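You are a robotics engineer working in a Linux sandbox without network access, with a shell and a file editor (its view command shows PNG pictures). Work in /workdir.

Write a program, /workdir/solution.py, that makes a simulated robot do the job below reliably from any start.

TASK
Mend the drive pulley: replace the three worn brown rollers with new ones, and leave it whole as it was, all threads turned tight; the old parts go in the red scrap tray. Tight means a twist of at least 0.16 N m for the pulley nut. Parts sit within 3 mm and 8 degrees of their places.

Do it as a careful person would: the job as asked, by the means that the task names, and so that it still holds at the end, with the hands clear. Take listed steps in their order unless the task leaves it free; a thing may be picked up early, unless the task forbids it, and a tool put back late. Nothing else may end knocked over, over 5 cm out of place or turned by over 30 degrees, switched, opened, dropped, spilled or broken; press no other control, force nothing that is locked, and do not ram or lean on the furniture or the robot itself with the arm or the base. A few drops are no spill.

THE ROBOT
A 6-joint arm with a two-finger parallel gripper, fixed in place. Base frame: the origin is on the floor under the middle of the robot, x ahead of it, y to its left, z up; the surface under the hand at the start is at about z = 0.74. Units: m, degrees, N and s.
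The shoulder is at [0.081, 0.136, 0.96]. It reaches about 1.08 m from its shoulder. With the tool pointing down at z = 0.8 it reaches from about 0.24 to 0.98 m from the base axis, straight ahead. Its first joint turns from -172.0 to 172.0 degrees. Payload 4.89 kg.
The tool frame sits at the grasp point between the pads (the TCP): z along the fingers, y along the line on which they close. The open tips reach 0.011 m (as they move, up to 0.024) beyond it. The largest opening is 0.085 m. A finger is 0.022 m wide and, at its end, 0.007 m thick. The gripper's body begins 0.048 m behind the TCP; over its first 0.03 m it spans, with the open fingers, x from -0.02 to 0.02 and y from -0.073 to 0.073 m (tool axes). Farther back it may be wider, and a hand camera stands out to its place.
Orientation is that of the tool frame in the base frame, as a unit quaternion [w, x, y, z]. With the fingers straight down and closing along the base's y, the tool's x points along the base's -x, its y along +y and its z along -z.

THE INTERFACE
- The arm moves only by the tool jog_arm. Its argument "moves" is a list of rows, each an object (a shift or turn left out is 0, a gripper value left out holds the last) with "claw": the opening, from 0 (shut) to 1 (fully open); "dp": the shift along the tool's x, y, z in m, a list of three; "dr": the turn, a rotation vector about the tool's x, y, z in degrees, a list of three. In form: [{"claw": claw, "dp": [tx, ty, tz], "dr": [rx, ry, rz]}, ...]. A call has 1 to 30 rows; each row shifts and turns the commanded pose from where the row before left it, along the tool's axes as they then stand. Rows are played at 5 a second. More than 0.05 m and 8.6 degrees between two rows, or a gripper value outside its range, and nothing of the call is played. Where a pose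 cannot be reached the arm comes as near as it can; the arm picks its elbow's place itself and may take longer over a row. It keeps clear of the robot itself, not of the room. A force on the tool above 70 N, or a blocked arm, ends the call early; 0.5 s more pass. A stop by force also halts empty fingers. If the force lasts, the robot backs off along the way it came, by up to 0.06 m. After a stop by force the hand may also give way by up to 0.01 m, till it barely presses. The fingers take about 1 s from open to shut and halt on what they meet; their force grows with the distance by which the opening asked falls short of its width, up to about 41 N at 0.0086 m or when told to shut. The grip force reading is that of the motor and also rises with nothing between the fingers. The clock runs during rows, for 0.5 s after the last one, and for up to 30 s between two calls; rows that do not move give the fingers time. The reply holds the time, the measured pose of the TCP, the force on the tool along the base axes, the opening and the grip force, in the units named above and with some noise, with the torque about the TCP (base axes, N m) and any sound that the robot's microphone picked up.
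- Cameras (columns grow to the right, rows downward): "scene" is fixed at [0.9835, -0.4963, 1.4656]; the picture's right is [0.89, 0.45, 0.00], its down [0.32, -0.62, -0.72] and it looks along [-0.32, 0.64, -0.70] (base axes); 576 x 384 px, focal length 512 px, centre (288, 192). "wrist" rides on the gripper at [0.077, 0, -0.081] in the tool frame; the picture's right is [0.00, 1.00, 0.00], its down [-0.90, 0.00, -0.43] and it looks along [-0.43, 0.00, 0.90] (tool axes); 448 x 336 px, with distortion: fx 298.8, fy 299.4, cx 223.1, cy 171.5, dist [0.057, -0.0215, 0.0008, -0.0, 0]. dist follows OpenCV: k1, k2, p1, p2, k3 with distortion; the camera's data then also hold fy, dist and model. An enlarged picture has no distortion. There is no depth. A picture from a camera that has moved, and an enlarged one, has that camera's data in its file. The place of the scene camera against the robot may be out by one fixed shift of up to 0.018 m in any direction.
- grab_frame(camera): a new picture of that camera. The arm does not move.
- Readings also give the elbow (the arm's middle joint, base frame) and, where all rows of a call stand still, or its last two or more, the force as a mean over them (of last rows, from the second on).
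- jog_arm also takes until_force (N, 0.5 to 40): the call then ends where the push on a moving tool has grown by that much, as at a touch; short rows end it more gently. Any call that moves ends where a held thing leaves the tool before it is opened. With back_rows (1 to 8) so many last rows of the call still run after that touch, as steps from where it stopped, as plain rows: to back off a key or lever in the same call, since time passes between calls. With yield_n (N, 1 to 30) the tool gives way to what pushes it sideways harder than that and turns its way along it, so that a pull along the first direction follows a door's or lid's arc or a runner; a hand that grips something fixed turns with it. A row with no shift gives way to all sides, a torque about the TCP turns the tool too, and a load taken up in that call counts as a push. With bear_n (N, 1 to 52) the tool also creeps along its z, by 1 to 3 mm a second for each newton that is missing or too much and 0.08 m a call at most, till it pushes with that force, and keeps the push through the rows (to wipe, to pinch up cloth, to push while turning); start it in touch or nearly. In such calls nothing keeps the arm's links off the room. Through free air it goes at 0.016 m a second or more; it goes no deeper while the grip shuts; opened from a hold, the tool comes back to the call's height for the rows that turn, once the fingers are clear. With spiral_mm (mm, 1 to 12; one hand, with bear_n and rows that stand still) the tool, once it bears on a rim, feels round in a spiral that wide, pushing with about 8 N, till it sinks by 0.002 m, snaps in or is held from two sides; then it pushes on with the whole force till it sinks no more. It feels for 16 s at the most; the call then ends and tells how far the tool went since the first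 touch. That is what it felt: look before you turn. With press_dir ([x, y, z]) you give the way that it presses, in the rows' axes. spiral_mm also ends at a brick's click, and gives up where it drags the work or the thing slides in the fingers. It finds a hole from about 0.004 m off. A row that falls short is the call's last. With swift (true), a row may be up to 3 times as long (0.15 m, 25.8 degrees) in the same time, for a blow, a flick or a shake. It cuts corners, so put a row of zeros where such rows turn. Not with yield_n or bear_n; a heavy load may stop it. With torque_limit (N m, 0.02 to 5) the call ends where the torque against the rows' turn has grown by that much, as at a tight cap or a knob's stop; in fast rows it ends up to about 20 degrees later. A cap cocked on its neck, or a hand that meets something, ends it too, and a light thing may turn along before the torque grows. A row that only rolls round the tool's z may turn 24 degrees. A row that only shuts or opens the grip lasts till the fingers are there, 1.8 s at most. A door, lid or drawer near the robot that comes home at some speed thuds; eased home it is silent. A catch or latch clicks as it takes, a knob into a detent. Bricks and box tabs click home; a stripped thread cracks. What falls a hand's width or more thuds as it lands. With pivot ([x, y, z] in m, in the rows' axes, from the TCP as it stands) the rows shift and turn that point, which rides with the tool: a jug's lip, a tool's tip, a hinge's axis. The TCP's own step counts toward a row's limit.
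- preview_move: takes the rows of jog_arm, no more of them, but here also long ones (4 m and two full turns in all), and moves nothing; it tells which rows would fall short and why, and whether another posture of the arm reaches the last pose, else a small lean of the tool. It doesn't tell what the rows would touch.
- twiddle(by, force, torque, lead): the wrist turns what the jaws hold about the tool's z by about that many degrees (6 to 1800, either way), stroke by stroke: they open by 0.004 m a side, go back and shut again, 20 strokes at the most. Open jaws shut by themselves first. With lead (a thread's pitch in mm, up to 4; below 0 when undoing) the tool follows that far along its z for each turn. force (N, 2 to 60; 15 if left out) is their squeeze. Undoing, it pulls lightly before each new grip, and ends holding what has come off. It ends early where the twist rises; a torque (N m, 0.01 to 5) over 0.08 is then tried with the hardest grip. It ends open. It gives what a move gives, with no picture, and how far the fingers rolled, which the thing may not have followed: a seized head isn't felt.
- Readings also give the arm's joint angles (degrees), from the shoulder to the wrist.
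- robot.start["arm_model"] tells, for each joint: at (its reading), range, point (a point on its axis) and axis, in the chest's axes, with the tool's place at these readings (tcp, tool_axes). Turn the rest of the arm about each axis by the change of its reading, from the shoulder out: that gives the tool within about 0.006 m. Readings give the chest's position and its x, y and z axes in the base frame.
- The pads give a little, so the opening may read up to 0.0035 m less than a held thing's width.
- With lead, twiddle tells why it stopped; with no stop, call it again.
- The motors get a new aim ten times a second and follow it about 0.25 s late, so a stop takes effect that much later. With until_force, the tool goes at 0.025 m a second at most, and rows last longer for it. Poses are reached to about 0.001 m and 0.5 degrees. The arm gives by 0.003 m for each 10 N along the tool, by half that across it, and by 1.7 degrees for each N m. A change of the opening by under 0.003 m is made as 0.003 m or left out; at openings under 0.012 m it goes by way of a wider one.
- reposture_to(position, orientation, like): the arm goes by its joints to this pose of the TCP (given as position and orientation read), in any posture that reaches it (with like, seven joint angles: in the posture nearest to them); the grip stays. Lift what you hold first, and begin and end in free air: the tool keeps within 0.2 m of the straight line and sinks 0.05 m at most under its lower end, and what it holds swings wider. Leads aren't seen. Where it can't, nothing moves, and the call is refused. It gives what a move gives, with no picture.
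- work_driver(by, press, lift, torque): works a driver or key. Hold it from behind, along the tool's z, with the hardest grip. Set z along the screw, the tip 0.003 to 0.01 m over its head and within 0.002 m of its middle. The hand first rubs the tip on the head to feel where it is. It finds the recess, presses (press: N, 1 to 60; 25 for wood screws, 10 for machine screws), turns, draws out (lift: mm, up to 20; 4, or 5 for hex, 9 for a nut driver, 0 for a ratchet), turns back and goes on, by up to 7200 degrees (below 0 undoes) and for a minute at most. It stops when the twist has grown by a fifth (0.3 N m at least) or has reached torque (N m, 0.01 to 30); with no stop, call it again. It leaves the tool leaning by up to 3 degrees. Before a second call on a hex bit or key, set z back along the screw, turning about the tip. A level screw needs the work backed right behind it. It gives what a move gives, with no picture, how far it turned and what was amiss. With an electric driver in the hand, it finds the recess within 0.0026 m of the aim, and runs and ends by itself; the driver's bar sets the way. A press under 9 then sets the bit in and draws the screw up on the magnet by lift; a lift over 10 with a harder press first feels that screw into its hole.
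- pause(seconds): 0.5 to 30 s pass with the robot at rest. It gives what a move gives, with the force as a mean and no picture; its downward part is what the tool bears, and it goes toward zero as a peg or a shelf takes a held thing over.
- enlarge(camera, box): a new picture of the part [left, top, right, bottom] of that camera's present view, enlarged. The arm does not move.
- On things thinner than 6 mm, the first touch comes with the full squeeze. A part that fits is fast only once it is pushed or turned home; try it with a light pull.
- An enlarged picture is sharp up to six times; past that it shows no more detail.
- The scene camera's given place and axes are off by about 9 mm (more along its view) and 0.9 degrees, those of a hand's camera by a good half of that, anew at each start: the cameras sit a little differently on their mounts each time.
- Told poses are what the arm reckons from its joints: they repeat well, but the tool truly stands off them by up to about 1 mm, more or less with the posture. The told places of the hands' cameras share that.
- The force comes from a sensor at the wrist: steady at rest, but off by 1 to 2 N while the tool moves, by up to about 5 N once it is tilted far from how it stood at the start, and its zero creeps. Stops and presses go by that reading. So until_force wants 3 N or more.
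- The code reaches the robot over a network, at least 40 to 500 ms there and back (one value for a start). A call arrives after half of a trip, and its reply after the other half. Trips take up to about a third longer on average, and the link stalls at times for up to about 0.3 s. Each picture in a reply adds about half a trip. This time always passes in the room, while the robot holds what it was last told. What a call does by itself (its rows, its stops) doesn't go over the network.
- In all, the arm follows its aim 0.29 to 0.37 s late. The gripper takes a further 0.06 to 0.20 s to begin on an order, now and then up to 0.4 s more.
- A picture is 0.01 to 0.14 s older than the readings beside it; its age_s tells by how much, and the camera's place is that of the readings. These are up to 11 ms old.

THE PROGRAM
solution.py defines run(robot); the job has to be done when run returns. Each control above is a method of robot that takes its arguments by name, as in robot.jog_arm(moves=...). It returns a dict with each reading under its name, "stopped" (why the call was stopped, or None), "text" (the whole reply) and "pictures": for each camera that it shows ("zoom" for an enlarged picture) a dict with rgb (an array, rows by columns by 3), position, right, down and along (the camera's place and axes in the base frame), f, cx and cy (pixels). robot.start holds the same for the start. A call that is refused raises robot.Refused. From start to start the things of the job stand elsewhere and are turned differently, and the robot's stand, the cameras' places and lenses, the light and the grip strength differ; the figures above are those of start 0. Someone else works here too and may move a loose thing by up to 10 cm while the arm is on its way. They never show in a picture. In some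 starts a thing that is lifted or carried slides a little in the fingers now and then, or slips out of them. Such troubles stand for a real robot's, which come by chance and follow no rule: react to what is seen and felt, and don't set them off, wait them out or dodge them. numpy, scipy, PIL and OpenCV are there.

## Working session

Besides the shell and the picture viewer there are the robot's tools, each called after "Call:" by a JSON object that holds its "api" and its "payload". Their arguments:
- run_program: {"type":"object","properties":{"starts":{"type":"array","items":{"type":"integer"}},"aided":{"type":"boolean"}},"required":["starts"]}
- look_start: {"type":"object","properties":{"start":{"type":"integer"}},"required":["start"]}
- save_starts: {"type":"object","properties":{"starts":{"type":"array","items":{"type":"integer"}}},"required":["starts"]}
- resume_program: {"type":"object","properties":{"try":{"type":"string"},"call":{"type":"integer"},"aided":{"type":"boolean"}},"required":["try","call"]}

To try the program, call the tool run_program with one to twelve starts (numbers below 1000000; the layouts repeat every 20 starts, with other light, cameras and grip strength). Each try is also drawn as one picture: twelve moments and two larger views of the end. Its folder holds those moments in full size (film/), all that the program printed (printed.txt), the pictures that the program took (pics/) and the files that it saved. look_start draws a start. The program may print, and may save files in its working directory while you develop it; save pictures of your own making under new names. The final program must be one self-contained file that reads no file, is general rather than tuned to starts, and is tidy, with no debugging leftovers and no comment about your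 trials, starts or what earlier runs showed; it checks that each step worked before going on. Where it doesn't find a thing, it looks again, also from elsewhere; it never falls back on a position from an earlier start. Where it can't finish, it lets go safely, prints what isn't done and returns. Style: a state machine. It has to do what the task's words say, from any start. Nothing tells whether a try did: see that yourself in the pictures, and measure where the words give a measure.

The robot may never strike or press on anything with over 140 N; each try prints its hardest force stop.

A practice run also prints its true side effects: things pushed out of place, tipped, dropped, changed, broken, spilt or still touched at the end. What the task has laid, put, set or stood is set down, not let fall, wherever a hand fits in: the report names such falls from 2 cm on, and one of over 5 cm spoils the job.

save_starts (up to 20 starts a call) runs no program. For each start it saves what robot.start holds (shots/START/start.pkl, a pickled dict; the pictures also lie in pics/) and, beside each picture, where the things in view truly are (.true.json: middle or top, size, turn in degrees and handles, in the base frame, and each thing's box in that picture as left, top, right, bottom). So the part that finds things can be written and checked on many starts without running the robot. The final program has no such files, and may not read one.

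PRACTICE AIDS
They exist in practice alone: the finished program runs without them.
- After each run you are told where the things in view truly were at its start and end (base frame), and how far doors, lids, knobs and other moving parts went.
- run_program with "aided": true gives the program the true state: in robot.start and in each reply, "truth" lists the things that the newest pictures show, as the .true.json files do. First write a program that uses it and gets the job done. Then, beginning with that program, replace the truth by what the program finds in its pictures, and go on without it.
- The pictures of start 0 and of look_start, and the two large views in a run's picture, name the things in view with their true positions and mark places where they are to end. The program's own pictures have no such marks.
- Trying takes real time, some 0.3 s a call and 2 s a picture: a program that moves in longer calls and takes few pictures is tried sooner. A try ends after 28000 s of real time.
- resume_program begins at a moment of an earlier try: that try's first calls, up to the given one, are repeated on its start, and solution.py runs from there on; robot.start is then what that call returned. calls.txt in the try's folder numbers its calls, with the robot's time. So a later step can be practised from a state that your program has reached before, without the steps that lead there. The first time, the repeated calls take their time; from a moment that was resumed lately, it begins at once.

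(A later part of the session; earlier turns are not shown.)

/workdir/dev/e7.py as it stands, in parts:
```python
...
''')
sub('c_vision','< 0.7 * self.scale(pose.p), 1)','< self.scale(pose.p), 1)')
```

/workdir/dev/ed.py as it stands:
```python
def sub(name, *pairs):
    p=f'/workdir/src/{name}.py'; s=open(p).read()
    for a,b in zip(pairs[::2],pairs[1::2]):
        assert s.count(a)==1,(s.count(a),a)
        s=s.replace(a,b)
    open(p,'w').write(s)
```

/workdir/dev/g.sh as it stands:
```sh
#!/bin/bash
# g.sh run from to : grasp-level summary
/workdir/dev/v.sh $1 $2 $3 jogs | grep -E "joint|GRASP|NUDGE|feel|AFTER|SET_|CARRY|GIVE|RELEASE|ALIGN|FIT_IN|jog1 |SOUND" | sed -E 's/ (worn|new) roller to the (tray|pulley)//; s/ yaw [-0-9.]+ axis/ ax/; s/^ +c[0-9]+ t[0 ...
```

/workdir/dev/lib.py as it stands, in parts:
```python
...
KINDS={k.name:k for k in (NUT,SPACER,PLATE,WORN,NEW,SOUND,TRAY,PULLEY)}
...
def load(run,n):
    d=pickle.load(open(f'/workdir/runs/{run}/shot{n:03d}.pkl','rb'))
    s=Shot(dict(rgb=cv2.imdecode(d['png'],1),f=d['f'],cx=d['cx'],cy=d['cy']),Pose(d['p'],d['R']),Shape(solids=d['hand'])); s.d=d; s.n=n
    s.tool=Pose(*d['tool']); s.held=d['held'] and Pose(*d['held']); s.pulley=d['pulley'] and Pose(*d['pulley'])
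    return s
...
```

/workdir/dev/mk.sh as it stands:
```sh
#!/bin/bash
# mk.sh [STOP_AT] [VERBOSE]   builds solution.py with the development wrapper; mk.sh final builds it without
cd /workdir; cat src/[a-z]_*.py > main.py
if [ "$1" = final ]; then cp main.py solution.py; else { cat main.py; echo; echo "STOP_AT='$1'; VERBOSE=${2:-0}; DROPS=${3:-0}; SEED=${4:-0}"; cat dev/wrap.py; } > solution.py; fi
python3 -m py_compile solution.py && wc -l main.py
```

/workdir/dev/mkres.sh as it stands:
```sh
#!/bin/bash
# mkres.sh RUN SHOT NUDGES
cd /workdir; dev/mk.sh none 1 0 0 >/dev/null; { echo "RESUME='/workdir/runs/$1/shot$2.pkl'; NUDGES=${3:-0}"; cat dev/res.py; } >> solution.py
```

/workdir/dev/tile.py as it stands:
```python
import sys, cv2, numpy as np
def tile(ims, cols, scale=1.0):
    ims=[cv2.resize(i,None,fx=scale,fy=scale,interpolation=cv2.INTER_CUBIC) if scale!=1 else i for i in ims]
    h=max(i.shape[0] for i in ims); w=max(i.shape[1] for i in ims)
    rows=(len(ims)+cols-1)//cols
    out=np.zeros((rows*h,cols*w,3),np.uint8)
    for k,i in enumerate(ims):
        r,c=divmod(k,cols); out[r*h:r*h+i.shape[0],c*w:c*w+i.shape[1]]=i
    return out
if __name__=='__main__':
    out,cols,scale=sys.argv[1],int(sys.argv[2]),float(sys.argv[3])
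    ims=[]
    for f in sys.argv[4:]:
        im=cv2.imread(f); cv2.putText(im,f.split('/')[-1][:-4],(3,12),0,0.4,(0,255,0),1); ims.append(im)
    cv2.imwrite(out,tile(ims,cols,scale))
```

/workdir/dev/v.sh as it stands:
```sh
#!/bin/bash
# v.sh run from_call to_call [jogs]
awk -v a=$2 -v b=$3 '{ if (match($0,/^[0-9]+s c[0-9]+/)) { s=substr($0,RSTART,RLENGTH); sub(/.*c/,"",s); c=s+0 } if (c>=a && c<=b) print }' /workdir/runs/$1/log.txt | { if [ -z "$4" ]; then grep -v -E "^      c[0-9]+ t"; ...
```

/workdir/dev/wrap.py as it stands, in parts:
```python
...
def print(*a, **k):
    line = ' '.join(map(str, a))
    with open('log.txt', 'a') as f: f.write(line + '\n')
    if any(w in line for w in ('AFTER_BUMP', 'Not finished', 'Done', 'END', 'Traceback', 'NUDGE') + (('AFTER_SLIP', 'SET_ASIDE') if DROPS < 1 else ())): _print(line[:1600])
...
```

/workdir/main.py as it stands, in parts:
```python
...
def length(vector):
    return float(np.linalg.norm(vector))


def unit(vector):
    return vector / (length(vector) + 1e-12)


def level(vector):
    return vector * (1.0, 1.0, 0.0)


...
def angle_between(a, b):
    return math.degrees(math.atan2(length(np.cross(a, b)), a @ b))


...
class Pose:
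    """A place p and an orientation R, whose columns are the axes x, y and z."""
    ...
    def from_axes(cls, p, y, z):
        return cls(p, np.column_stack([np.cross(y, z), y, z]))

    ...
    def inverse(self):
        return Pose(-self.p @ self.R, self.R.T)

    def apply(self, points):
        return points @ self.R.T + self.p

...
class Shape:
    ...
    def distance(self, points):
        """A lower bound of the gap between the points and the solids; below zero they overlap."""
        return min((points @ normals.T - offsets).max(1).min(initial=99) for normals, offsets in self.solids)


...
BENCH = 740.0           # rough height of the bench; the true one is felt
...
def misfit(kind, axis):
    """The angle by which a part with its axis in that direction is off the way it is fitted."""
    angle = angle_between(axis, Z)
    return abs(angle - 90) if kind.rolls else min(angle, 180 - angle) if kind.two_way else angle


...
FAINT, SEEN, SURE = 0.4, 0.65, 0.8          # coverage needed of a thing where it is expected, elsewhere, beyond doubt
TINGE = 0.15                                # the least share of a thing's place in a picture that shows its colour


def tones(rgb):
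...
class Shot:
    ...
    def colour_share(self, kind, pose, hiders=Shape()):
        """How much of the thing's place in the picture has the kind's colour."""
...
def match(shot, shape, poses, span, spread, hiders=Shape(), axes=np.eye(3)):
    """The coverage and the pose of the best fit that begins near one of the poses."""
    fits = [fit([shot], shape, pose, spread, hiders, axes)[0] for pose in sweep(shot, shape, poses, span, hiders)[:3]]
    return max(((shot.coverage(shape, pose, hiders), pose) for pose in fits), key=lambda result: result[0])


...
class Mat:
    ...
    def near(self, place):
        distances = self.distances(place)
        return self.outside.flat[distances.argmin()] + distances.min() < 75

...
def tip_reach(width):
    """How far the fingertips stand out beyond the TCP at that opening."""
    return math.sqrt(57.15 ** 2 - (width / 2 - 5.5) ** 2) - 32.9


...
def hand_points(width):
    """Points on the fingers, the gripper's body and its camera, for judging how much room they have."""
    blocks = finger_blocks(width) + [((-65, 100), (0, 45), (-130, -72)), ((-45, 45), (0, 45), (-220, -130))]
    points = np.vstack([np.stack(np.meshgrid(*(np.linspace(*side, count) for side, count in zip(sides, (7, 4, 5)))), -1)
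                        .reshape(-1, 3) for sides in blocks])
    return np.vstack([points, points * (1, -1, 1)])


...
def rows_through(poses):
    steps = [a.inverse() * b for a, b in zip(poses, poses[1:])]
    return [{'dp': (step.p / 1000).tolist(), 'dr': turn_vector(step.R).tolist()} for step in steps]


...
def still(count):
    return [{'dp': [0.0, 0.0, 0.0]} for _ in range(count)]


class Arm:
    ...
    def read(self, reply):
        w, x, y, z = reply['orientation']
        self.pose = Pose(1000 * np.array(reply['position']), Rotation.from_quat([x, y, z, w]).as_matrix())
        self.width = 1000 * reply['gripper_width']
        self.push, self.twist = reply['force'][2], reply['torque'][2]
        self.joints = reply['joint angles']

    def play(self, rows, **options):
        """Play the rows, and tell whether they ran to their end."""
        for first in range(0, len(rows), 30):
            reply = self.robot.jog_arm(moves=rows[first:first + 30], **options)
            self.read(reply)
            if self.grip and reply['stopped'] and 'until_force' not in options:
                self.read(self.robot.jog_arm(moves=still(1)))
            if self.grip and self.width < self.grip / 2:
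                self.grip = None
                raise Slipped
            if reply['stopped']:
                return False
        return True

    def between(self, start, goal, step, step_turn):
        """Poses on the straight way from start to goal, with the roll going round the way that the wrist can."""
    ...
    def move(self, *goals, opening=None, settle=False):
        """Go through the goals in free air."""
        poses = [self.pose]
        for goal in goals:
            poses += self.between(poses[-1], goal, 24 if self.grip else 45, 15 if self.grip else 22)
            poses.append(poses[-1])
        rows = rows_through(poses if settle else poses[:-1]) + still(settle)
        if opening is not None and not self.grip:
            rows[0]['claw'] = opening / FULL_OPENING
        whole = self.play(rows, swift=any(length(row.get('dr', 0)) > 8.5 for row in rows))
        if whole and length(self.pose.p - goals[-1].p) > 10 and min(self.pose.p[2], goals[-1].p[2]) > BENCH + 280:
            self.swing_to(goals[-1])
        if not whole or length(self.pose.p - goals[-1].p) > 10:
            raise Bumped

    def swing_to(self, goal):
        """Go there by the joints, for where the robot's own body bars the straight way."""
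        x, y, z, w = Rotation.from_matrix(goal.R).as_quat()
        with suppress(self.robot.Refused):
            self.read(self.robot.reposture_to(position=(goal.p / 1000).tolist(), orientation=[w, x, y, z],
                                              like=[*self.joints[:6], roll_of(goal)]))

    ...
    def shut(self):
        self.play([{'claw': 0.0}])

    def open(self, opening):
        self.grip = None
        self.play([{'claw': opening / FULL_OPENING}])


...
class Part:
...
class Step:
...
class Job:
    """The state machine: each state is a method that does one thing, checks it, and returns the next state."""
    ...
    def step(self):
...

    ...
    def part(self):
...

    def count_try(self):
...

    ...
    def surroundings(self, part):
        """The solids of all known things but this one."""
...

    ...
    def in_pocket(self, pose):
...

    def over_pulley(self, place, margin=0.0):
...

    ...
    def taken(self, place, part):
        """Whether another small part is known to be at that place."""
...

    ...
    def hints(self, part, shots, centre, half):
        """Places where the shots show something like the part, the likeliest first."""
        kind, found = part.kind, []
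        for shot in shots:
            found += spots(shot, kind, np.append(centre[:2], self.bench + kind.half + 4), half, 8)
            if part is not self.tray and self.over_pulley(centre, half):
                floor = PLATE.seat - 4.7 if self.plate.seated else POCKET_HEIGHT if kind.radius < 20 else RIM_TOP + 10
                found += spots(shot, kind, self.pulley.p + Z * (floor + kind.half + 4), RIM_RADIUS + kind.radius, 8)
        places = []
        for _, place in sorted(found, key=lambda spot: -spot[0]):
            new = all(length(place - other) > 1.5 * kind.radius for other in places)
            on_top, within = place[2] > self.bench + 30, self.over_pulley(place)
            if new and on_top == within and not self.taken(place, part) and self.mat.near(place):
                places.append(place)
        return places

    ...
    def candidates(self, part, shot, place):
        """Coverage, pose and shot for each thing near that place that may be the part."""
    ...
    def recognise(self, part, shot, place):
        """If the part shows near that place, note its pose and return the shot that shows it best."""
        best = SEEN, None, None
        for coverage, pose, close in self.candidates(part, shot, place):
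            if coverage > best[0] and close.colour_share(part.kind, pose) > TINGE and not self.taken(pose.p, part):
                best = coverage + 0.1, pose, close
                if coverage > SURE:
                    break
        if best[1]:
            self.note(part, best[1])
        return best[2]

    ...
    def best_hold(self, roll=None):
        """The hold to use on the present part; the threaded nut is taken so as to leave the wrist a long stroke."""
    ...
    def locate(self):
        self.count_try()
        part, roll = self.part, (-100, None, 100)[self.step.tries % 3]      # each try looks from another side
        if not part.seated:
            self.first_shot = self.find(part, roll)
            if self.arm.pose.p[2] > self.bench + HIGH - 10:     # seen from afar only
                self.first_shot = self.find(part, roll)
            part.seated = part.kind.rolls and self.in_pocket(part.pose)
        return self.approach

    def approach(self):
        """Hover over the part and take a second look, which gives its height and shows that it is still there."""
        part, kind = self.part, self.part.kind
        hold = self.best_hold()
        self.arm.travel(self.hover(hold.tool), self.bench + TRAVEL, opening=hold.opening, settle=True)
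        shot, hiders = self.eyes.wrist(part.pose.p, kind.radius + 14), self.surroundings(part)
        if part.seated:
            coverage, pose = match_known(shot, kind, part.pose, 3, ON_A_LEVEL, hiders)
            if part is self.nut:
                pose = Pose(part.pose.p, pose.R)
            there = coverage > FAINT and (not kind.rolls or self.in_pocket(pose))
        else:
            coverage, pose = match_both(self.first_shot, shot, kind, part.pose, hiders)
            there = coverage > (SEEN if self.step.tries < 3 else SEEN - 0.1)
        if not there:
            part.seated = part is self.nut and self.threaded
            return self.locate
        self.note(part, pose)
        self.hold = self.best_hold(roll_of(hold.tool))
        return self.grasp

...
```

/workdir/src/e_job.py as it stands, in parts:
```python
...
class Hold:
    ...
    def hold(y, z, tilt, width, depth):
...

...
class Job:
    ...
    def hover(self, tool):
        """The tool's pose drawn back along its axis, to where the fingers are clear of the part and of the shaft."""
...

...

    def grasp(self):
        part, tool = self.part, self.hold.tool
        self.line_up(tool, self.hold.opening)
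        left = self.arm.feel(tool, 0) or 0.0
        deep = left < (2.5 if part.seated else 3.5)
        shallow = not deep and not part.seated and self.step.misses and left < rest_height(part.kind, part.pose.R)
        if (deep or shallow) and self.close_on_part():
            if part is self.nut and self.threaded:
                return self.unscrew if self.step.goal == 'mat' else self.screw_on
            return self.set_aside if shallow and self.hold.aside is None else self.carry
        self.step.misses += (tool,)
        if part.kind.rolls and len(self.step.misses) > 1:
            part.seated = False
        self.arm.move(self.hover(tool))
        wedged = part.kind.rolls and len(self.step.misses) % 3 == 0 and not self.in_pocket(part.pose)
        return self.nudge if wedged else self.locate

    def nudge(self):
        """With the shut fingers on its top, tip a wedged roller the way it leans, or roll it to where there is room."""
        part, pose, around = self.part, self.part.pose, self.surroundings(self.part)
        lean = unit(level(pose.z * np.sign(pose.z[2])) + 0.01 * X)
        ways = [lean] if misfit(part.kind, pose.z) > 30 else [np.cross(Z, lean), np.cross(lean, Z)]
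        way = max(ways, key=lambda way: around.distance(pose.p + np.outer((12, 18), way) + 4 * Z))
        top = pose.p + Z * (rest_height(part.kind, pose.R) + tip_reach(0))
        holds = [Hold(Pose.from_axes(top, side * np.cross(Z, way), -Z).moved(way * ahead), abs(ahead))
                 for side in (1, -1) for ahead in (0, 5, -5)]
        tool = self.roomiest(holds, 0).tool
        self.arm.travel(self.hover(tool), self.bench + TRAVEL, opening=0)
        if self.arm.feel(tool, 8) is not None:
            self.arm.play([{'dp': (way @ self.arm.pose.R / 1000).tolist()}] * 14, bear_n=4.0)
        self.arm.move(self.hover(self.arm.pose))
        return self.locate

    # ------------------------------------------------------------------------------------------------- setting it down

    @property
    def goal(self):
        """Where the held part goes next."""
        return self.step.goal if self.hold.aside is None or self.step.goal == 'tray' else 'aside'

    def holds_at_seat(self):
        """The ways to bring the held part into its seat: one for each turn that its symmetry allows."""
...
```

View /workdir/dev/o.png

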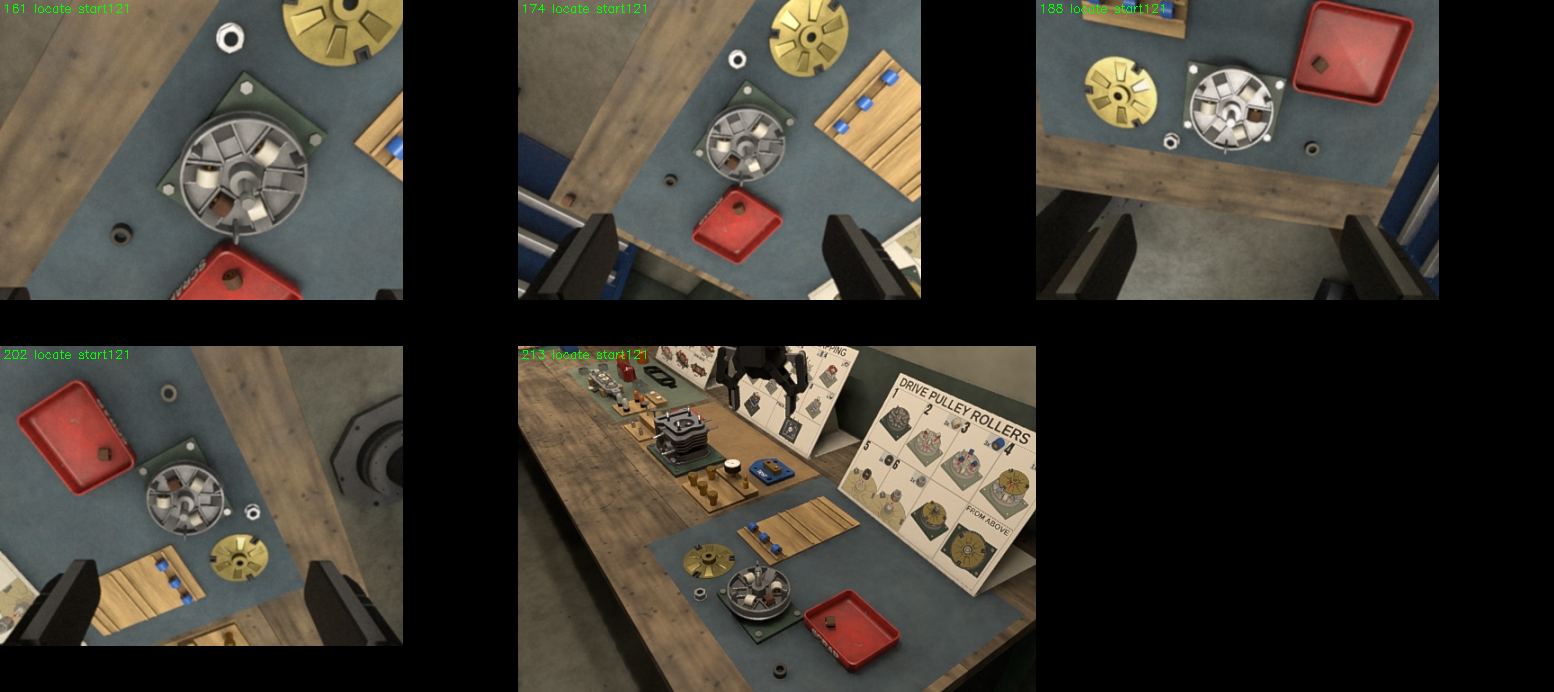

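```bash
cd /workdir/dev; cp -r ../src ../src_v032; python3 - <<'E'
from ed import sub
sub('d_robot',
"""                self.read(self.robot.jog_arm(moves=still(1)))
""","""                self.read(self.robot.jog_arm(moves=[{'claw': 0.0}]))
""",
"""        whole = self.play(rows, swift=any(length(row.get('dr', 0)) > 8.5 for row in rows))
        if whole and length(self.pose.p - goals[-1].p) > 10 and min(self.pose.p[2], goals[-1].p[2]) > BENCH + 280:
            self.swing_to(goals[-1])
""","""        whole = self.play(rows, swift=any(length(row.get('dr', 0)) > 8.5 for row in rows))
        short = length(self.pose.p - goals[-1].p)
        if whole and short > 10 and min(self.pose.p[2], goals[-1].p[2]) > BENCH + 280:
            self.swing_to(goals[-1])
        elif whole and 10 < short < 30:
            whole = self.play(rows_through([self.pose, *self.between(self.pose, goals[-1], 10, 8)]))
""")
sub('c_vision',
"""TINGE = 0.15                                # the least share of a thing's place in a picture that shows its colour
""","""TINGE = 0.15                                # the least share of a thing's place in a picture that shows its colour
STRIKING = 0.15                             # the score from which a spot is worth a look wherever it lies
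""")
sub('e_job',
"""        for _, place in sorted(found, key=lambda spot: -spot[0]):
""","""        for score, place in sorted(found, key=lambda spot: -spot[0]):
""",
"""not self.taken(place, part) and self.mat.near(place):
""","""not self.taken(place, part) and (self.mat.near(place) or score > STRIKING):
""",
"""        best = SEEN, None, None
        for coverage, pose, close in self.candidates(part, shot, place):
            if coverage > best[0] and close.colour_share(part.kind, pose) > TINGE and not self.taken(pose.p, part):
""","""        best = SEEN, None, None
        for coverage, pose, close in self.candidates(part, shot, place):
            tinge = 2 * TINGE if part.kind.rolls and self.over_pulley(pose.p) else TINGE    # more among its likes
            if coverage > best[0] and close.colour_share(part.kind, pose) > tinge and not self.taken(pose.p, part):
""",
"""            there = coverage > (SEEN if self.step.tries < 3 else SEEN - 0.1)
""","""            there = coverage > (SEEN if self.step.tries < 3 else SEEN - 0.1) and not self.taken(pose.p, part)
""",
"""        self.count_try()
        if self.goal == 'tray':
""","""        self.count_try()
        self.arm.shut()
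        if self.goal == 'tray':
""")
E
grep -n "self.arm.shut\|def shut" ../src/*.py; sed -n 120,126p ../runs/032_start123/log.txt >/dev/null; dev=1; ./v.sh 032_start123 118 124 jogs | cut -c1-150 | grep -v " s[0-9]"
```

```text
../src/d_robot.py:184:    def shut(self):
../src/e_job.py:474:        self.arm.shut()
../src/e_job.py:621:        self.arm.shut()
281s c118 AFTER_SLIP worn roller to the tray w 0.0 z 861.2 roll -32
281s c118 LOCATE worn roller to the tray w 0.0 z 861.2 roll -32
      c119 t284.4 jog11 p[466.9 -470.8 876.4] j7 100.0 F[0.4 0.5 0.0] Tz 0.02 w 84.8 
284s c121 APPROACH worn roller to the tray w 84.8 z 876.4 roll 100
      c122 t290.0 jog12 p[482.3 -455.6 860.7] j7 -63.0 F[0.1 0.2 0.4] Tz 0.01 w 29.3 
    joint at[480.7 -453.4 800.1] yaw -179.3 axis[-0.89 -0.07 0.45] err[3.7 1.6 12.1] yaw 101 tilt 104 cov 0.32
290s c123 LOCATE worn roller to the tray w 29.3 z 860.7 roll -63
      c124 t297.6 jog6 p[523.2 -420.8 876.2] j7 -100.0 F[0.2 0.3 0.6] Tz -0.01 w 84.8 
```

```bash
cd /workdir/dev; ls; python3 - <<'E'
import pickle
P=pickle.load(open('pairs.pkl','rb')); print(len(P)); print(P[0].keys())
E
cat pairs.py | head -40
```

```text
base.py
e1.py
e2.py
e3.py
e4.py
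e5.py
e6.py
e7.py
e8.py
ed.py
est.py
g.sh
h1.py
lib.py
m1.py
m2.py
m3.py
m4.py
m5.py
meas.py
mk.sh
mkres.sh
o.png
pairs.pkl
pairs.py
par1.pkl
par2.pkl
pp.sh
reg.py
res.py
show.py
slips.py
stat.py
t1.py
t2.py
t3.py
t4.py
t5.py
t6.py
t7.pkl
t7.py
t8.py
t_col.py
t_s106.py
t_surv.py
t_surv2.py
t_surv3.py
t_tray.py
t_y.py
tile.py
v.sh
wrap.py
95
dict_keys(['run', 'a', 'b', 'kind', 'k', 'true', 'tilt'])
from lib import *
import re
NAME={'worn roller':'worn brown roller','new roller':'new blue roller'}
def pairs(pattern):
    out=[]
    for f in sorted(glob.glob(f'/workdir/runs/{pattern}/log.txt')):
        run=f.split('/')[3]; L=open(f).read().split('\n'); slipped=None; seen=[]
        for i,l in enumerate(L):
            m=re.match(r'\d+s c(\d+) (\w+) (.*) to the',l)
            if not m: continue
            if m.group(2)=='AFTER_SLIP': slipped=m.group(3)
            if m.group(2)=='RELEASE': slipped=None
            if m.group(2)=='APPROACH' and slipped==m.group(3):
                c=int(m.group(1)); ns=numbers(run); later=[n for n in ns if n>c]
                if not later: continue
                b=load(run,later[0])
                if b.d['state']!='approach': continue
                kind=KINDS[slipped]
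                mine=[(k,Pose(*q)) for k,(nm,q) in enumerate(b.d['parts']) if nm==slipped and q is not None]
                k,pose=min(mine,key=lambda t:length(b.project(t[1].p)-b.size/2))
                T=truths(b,NAME.get(slipped,slipped))
                if not T: continue
                t=min(T,key=lambda t:length(np.array(t['centre'])*1e3-pose.p))
                # first shot: the one logged after the joint line
                nxt=[x for x in L[i:i+14]]; j=[q for q,x in enumerate(nxt) if 'joint' in x]
                mm=j and re.match(r'    s(\d+) ',nxt[j[0]+1])
                if not mm: continue
                a=int(mm.group(1))
                key=(tuple(t['centre']),t['tilt'])
                if seen.count(key)>=3: continue
                seen.append(key)
                out.append(dict(run=run,a=a,b=later[0],kind=slipped,k=k,true=np.array(t['centre'])*1e3,tilt=t['tilt']))
    return out
def setup(c):
    a,b=load(c['run'],c['a']),load(c['run'],c['b']); kind=KINDS[c['kind']]
    pose=Pose(*b.d['parts'][c['k']][1])
    hiders=join([HOUSING.at(b.pulley)]+[KINDS[nm].shape.at(Pose(*q)) for k,(nm,q) in enumerate(b.d['parts']) if q is not None and k!=c['k']]).plain()
    return a,b,kind,pose,hiders
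def tilterr(c,kind,pose):
    t=angle_between(pose.z,Z); u=c['tilt']
```

```bash
cd /workdir/dev; python3 - <<'E'
from ed import sub
sub('e_job',
"""        for shift, depth in product((0, 5, -5), (1.5, -1, -3.5)):
            out_of_reach = width - np.ptp(np.append(y[(abs(x - shift) < 10) & (z < depth - 1.5)], 0))
            if out_of_reach < 2.5 and skew < 35:
""","""        for shift, depth in product((0, 5, -5, 10, -10, 14, -14), (1.5, -1, -3.5, -5)):
            out_of_reach = width - np.ptp(np.append(y[(abs(x - shift) < 10) & (z < depth - 1.5)], 0))
            if out_of_reach < 2.5 and skew < 35:
""")
E
cat > t9.py <<'E'
from lib import *
import re
from multiprocessing import Pool
cv2.setNumThreads(1)
class A: pass
def cases():
    for f in sorted(glob.glob('/workdir/runs/032*/log.txt')+glob.glob('/workdir/runs/029*/log.txt')):
        run=f.split('/')[3]; L=open(f).read().split('\n'); last=None; seen=[]
        for l in L:
            m=re.match(r'    joint at\[(.*?)\] yaw \S+ axis\[(.*?)\]',l)
            if m: last=[np.array(g.split(),float) for g in m.groups()]
            m=re.match(r'\d+s c(\d+) (\w+) (\w+ roller) to the (\w+)',l)
            if m and m.group(2)=='LOCATE': last=None
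            if m and m.group(2)=='GRASP' and last and last[0][2]>775 and not any(length(last[0]-q)<2.5 for q in seen):
                seen.append(last[0]); yield run,int(m.group(1)),m.group(3),m.group(4),*last
def one(c):
    run,n,name,goal,p,z=c; s=load(run,n); job=Job.__new__(Job)
    job.pulley=s.pulley; job.bench=s.pulley.p[2]; job.parts=[Part(KINDS[a],q and Pose(*q)) for a,q in s.d['parts']]; job.nut=job.parts[0]
    part=min((q for q in job.parts if q.kind.name==name and q.pose),key=lambda q:length(level(q.pose.p-p)))
    part.pose=Pose.from_axes(p,unit(np.cross(z,[0.3,0.2,1])),unit(z)); job.steps=[Step(part,goal)]
    if job.in_pocket(part.pose): return None
    t=time.time()
    try: h=job.best_hold()
    except Stuck: return f'{run} {n} stuck'
    t=time.time()-t
    room=job.surroundings(part).distance(h.tool.apply(hand_points(h.opening))); l=h.tool.inverse().apply(p)
    return f'{run} {n} r {length(level(p-s.pulley.p)):.0f} z {p[2]:.0f} mis {misfit(part.kind,z):.0f} cost {h.cost:.0f} room {room:.1f} w {h.width:.1f} shift {l[0]:.0f} depth {tip_reach(h.width)-l[2]:.1f} ends {abs(h.tool.y@z):.2f} lean {angle_between(h.tool.z,-Z):.0f} t {t:.1f}'
with Pool(3) as pool: print(*filter(None,pool.map(one,list(cases()))),sep='\n')
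E
SRC=src_v032 python3 t9.py > /tmp/a; python3 t9.py > /tmp/b; paste -d'\n' /tmp/a <(sed -E 's/^.* mis [0-9]+/                      ->         /' /tmp/b) | awk 'NR%2{a=$0;next}{split(a,x,"cost");split($0,y,"cost"); sub(/ t [0-9.]+$/,"",x[2]); u=y[2]; sub(/ t [0-9.]+$/,"",u); if(x[2]!=u){print a; print $0} else n++}END{print n, "same"}'
```

```text
029_start121 185 r 30 z 796 mis 8 cost 666 room 1.2 w 20.0 shift -5 depth 1.5 ends 0.00 lean 20 t 3.2
                      ->          cost 719 room 2.4 w 20.0 shift -10 depth 1.5 ends 0.00 lean 20 t 4.8
029_start122 154 r 41 z 786 mis 66 cost 847 room 1.9 w 21.1 shift 0 depth -3.5 ends 0.08 lean 12 t 8.4
                      ->          cost 818 room 3.1 w 20.0 shift -10 depth -5.0 ends 0.00 lean 23 t 9.3
029_start122 284 r 31 z 789 mis 43 cost 861 room -0.4 w 20.7 shift -5 depth -3.5 ends 0.05 lean 12 t 9.7
                      ->          cost 800 room -0.2 w 20.3 shift 0 depth -5.0 ends 0.03 lean 23 t 19.2
029_start123 225 r 31 z 790 mis 56 cost 843 room -0.1 w 20.2 shift 5 depth -3.5 ends 0.02 lean 23 t 9.0
                      ->          cost 865 room 0.1 w 20.5 shift 0 depth -5.0 ends 0.04 lean 12 t 18.6
029_start124 155 r 49 z 795 mis 60 cost 862 room 1.1 w 24.8 shift -5 depth 1.5 ends 0.50 lean 23 t 6.7
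                      ->          cost 776 room 1.1 w 20.6 shift -10 depth 1.5 ends 0.04 lean 23 t 7.7
029_start125 157 r 41 z 787 mis 1 cost 851 room 0.5 w 23.2 shift -0 depth -1.0 ends 0.26 lean 12 t 10.8
                      ->          cost 826 room 1.1 w 15.3 shift 14 depth -5.0 ends 1.00 lean 0 t 13.1
029_start125 319 r 30 z 787 mis 45 cost 816 room -0.6 w 20.5 shift -5 depth -3.5 ends 0.04 lean 12 t 10.2
                      ->          cost 968 room -0.0 w 20.3 shift -10 depth -3.5 ends 0.02 lean 23 t 18.5
032_start120 148 r 48 z 796 mis 56 cost 856 room 2.5 w 24.9 shift -5 depth 1.5 ends 0.55 lean 23 t 3.3
                      ->          cost 870 room 3.8 w 25.0 shift -10 depth 1.5 ends 0.56 lean 12 t 5.5
032_start120 306 r 38 z 788 mis 59 cost 997 room -0.5 w 21.3 shift 5 depth -3.5 ends 0.09 lean 23 t 13.0
                      ->          cost 880 room -0.0 w 20.7 shift 0 depth -5.0 ends 0.05 lean 12 t 19.7
032_start120 328 r 41 z 787 mis 65 cost 759 room -0.4 w 20.3 shift -5 depth -3.5 ends 0.02 lean 12 t 18.4
                      ->          cost 786 room -0.1 w 20.3 shift -5 depth -5.0 ends 0.02 lean 12 t 20.7
032_start122 123 r 31 z 793 mis 0 cost 653 room 0.9 w 15.0 shift 0 depth -3.5 ends 1.00 lean 0 t 3.6
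                      ->          cost 676 room 2.3 w 15.0 shift 0 depth -5.0 ends 1.00 lean 0 t 3.9
032_start122 181 r 39 z 789 mis 34 cost 962 room 0.8 w 22.2 shift 0 depth 1.5 ends 0.90 lean 12 t 8.4
                      ->          cost 899 room -0.1 w 20.9 shift -0 depth -5.0 ends 0.06 lean 23 t 11.8
032_start122 214 r 31 z 789 mis 42 cost 788 room -0.2 w 20.3 shift -5 depth -3.5 ends 0.02 lean 23 t 11.6
                      ->          cost 876 room -0.0 w 20.6 shift -0 depth -5.0 ends 0.04 lean 12 t 16.6
032_start122 273 r 31 z 788 mis 44 cost 831 room -0.4 w 20.6 shift -5 depth -3.5 ends 0.05 lean 12 t 9.6
                      ->          cost 982 room 0.8 w 20.3 shift -10 depth -3.5 ends 0.03 lean 23 t 15.2
032_start122 344 r 33 z 793 mis 30 cost 801 room 0.8 w 20.0 shift 0 depth -3.5 ends 0.01 lean 0 t 5.8
                      ->          cost 793 room 1.0 w 20.0 shift -0 depth -5.0 ends 0.01 lean 20 t 7.0
032_start123 128 r 40 z 790 mis 16 cost 1257 room -0.3 w 23.1 shift 5 depth -3.5 ends 0.86 lean 23 t 14.3
                      ->          cost 1106 room -0.0 w 21.3 shift 0 depth -5.0 ends 0.09 lean 23 t 17.7
032_start123 140 r 41 z 787 mis 5 cost 971 room -1.2 w 23.2 shift -5 depth -1.0 ends 0.27 lean 23 t 14.5
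                      ->          cost 1048 room 0.7 w 16.7 shift 14 depth -5.0 ends 1.00 lean 0 t 13.1
032_start124 151 r 40 z 787 mis 64 cost 830 room 3.0 w 21.0 shift -0 depth -3.5 ends 0.07 lean 12 t 5.0
                      ->          cost 744 room 2.0 w 20.1 shift -5 depth -5.0 ends 0.01 lean 0 t 4.6
20 same
```

```bash
cd /workdir/dev; python3 - <<'E'
from ed import sub
sub('e_job',
"""        for shift, depth in product((0, 5, -5, 10, -10, 14, -14), (1.5, -1, -3.5, -5)):
""","""        places = list(product((0, 5, -5), (1.5, -1, -3.5)))
        if abs(tool.y @ pose.z) > 0.9:          # its flat ends may also be pinched with a corner of the fingers
            places += product((10, -10, 14, -14), (1.5, -1, -3.5, -5))
        for shift, depth in places:
""",
"""            return self.set_aside if shallow and self.hold.aside is None else self.carry
        self.step.misses += (tool,)
        if part.kind.rolls and len(self.step.misses) > 1:
            part.seated = False
        self.arm.move(self.hover(tool))
        wedged = part.kind.rolls and len(self.step.misses) % 3 == 0 and not self.in_pocket(part.pose)
        return self.nudge if wedged else self.locate
""","""            if part.seated or not self.over_pulley(tool.p) or self.comes_free():
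                return self.set_aside if shallow and self.hold.aside is None else self.carry
        self.step.misses += (tool,)
        if part.kind.rolls and len(self.step.misses) > 1:
            part.seated = False
        self.arm.move(self.hover(tool))
        return self.locate
""",
"""    def grasp(self):
""","""    def comes_free(self):
        \"\"\"Lift the held part gently out of a tight place; if it sticks, let go of it.\"\"\"
        if self.arm.play([{'dp': (Z @ self.arm.pose.R * 0.003).tolist()}] * 5, until_force=15.0):
            return True
        self.arm.open(max(self.hold.opening, self.arm.width + 4))
        return False

    def grasp(self):
""")
s=open('../src/e_job.py').read()
a=s.index("    def nudge(self):"); b=s.index("    # ------------------------------------------------------------------------------------------------- setting it down")
open('../src/e_job.py','w').write(s[:a]+s[b:])
E
sed -i 's/                if state == job.grasp and nudges.*//' res.py
python3 t9.py > /tmp/b; paste -d'\n' /tmp/a <(sed -E 's/^.* mis [0-9]+/                      ->         /' /tmp/b) | awk 'NR%2{a=$0;next}{split(a,x,"cost");split($0,y,"cost"); sub(/ t [0-9.]+$/,"",x[2]); u=y[2]; sub(/ t [0-9.]+$/,"",u); if(x[2]!=u){print a; print $0} else n++}END{print n, "same"}'; ./mkres.sh 032_start123 128 0
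```

```text
029_start125 157 r 41 z 787 mis 1 cost 851 room 0.5 w 23.2 shift -0 depth -1.0 ends 0.26 lean 12 t 10.8
                      ->          cost 826 room 1.1 w 15.3 shift 14 depth -5.0 ends 1.00 lean 0 t 11.5
032_start123 140 r 41 z 787 mis 5 cost 971 room -1.2 w 23.2 shift -5 depth -1.0 ends 0.27 lean 23 t 14.5
                      ->          cost 1048 room 0.7 w 16.7 shift 14 depth -5.0 ends 1.00 lean 0 t 11.2
36 same
```

Call:
{"api": "resume_program", "payload": {"try": "032_start123", "call": 138, "aided": true}}

```text
start 123: the program ran to its end; ended at 486 s after 59 calls; force stops 0; side effects: none; picture: runs/033_start123/film.png
truly, at the start (base frame, m): new blue roller middle [0.591, -0.255, 0.756], turned -180.0 degrees; new blue roller middle [0.591, -0.299, 0.756], turned -180.0 degrees; new blue roller middle [0.591, -0.343, 0.756], turned -180.0 degrees; white roller middle [0.468, -0.435, 0.786], turned -150.0 degrees; ramp plate middle [0.495, -0.42, 0.804], turned -90.0 degrees; spacer ring middle [0.495, -0.42, 0.817], turned -90.0 degrees; pulley nut middle [0.495, -0.42, 0.829], turned -90.0 degrees; worn brown roller middle [0.495, -0.451, 0.786], turned -90.0 degrees; red scrap tray top [0.541, -0.564, 0.744], turned -74.0 degrees; red scrap tray middle [0.541, -0.564, 0.754], turned -74.0 degrees
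truly, at the end (base frame, m): new blue roller middle [0.591, -0.255, 0.756], turned -180.0 degrees; new blue roller middle [0.591, -0.299, 0.756], turned -180.0 degrees; new blue roller middle [0.591, -0.343, 0.756], turned -180.0 degrees; white roller middle [0.522, -0.435, 0.786], turned -30.0 degrees; white roller middle [0.495, -0.389, 0.786], turned 90.0 degrees; white roller middle [0.468, -0.435, 0.786], turned -150.0 degrees; ramp plate middle [0.479, -0.258, 0.747], turned -90.0 degrees; spacer ring middle [0.636, -0.447, 0.746], turned -90.0 degrees; pulley nut middle [0.642, -0.516, 0.746], turned -30.0 degrees; worn brown roller middle [0.495, -0.451, 0.786], turned -91.0 degrees; worn brown roller middle [0.514, -0.538, 0.754], turned -60.0 degrees; worn brown roller middle [0.468, -0.404, 0.786], turned 150.0 degrees; red scrap tray top [0.541, -0.565, 0.744], turned -74.0 degrees; red scrap tray middle [0.541, -0.565, 0.754], turned -74.0 degrees; roller board middle [0.681, -0.299, 0.745], turned -90.0 degrees; drive pulley leaflet middle [0.945, -0.485, 0.873], turned -88.0 degrees
453s c41 AFTER_SLIP worn roller to the tray w 0.0 z 927.6 roll 35 F -0.1 T 0.01
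END t 485.1 calls 58
```

```bash
cd /workdir; dev/g.sh 033_start123 0 999 | cut -c1-200
```

```text
 joint at[477.9 -453.8 790.3] ax[-0.99 -0.14 -0.07] err[0.9 2.2 3.3] yaw 94 tilt 99 cov 0.67
351s c9 GRASP w 19.2 z 860.2 roll 31 | feel hold cost 1045 room -0.0 w 16.3 depth -5.0 | feel left None | w 0.0 | w 20.0 | w 20.0 | w 20.0
 joint at[476.2 -455.8 792.5] ax[-0.96 0.01 0.29] err[0.2 -0.8 4.5] yaw 100 tilt 112 cov 0.69
394s c21 GRASP w 20.4 z 861.0 roll 23 | feel hold cost 816 room -0.0 w 20.8 depth -1.0 | feel left None | w 0.0 | w 24.8 | w 24.8 | w 24.8
 joint at[477.1 -456.1 789.8] ax[-0.97 0.01 0.25] err[0.1 -0.1 2.8] yaw 96 tilt 104 cov 0.76
427s c33 GRASP w 17.5 z 859.6 roll 29 | feel hold cost 935 room -0.1 w 15.8 depth -5.0 | feel left None | w 14.8
448s c38 CARRY w 14.8 z 833.6 roll 35 | SOUND | w 0.0
453s c41 AFTER_SLIP w 0.0 z 927.6 roll 35
 joint at[523.1 -559.2 753.2] ax[-0.90 0.43 0.02] err[0.1 -0.2 -0.8] yaw -115 tilt 90 cov 0.86
460s c46 GRASP w 18.5 z 807.1 roll 54 | feel left None | w 14.8
468s c49 CARRY w 14.8 z 775.9 roll 55
477s c53 SET_DOWN w 14.8 z 805.5 roll -0 | feel left -1.2
482s c55 RELEASE w 14.8 z 776.0 roll -1 | w 24.1
```

```bash
cd /workdir; dev/mk.sh none 1 0 0; awk 'length>120{print FILENAME": "FNR}' src/*.py
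```

```text
1640 main.py
```

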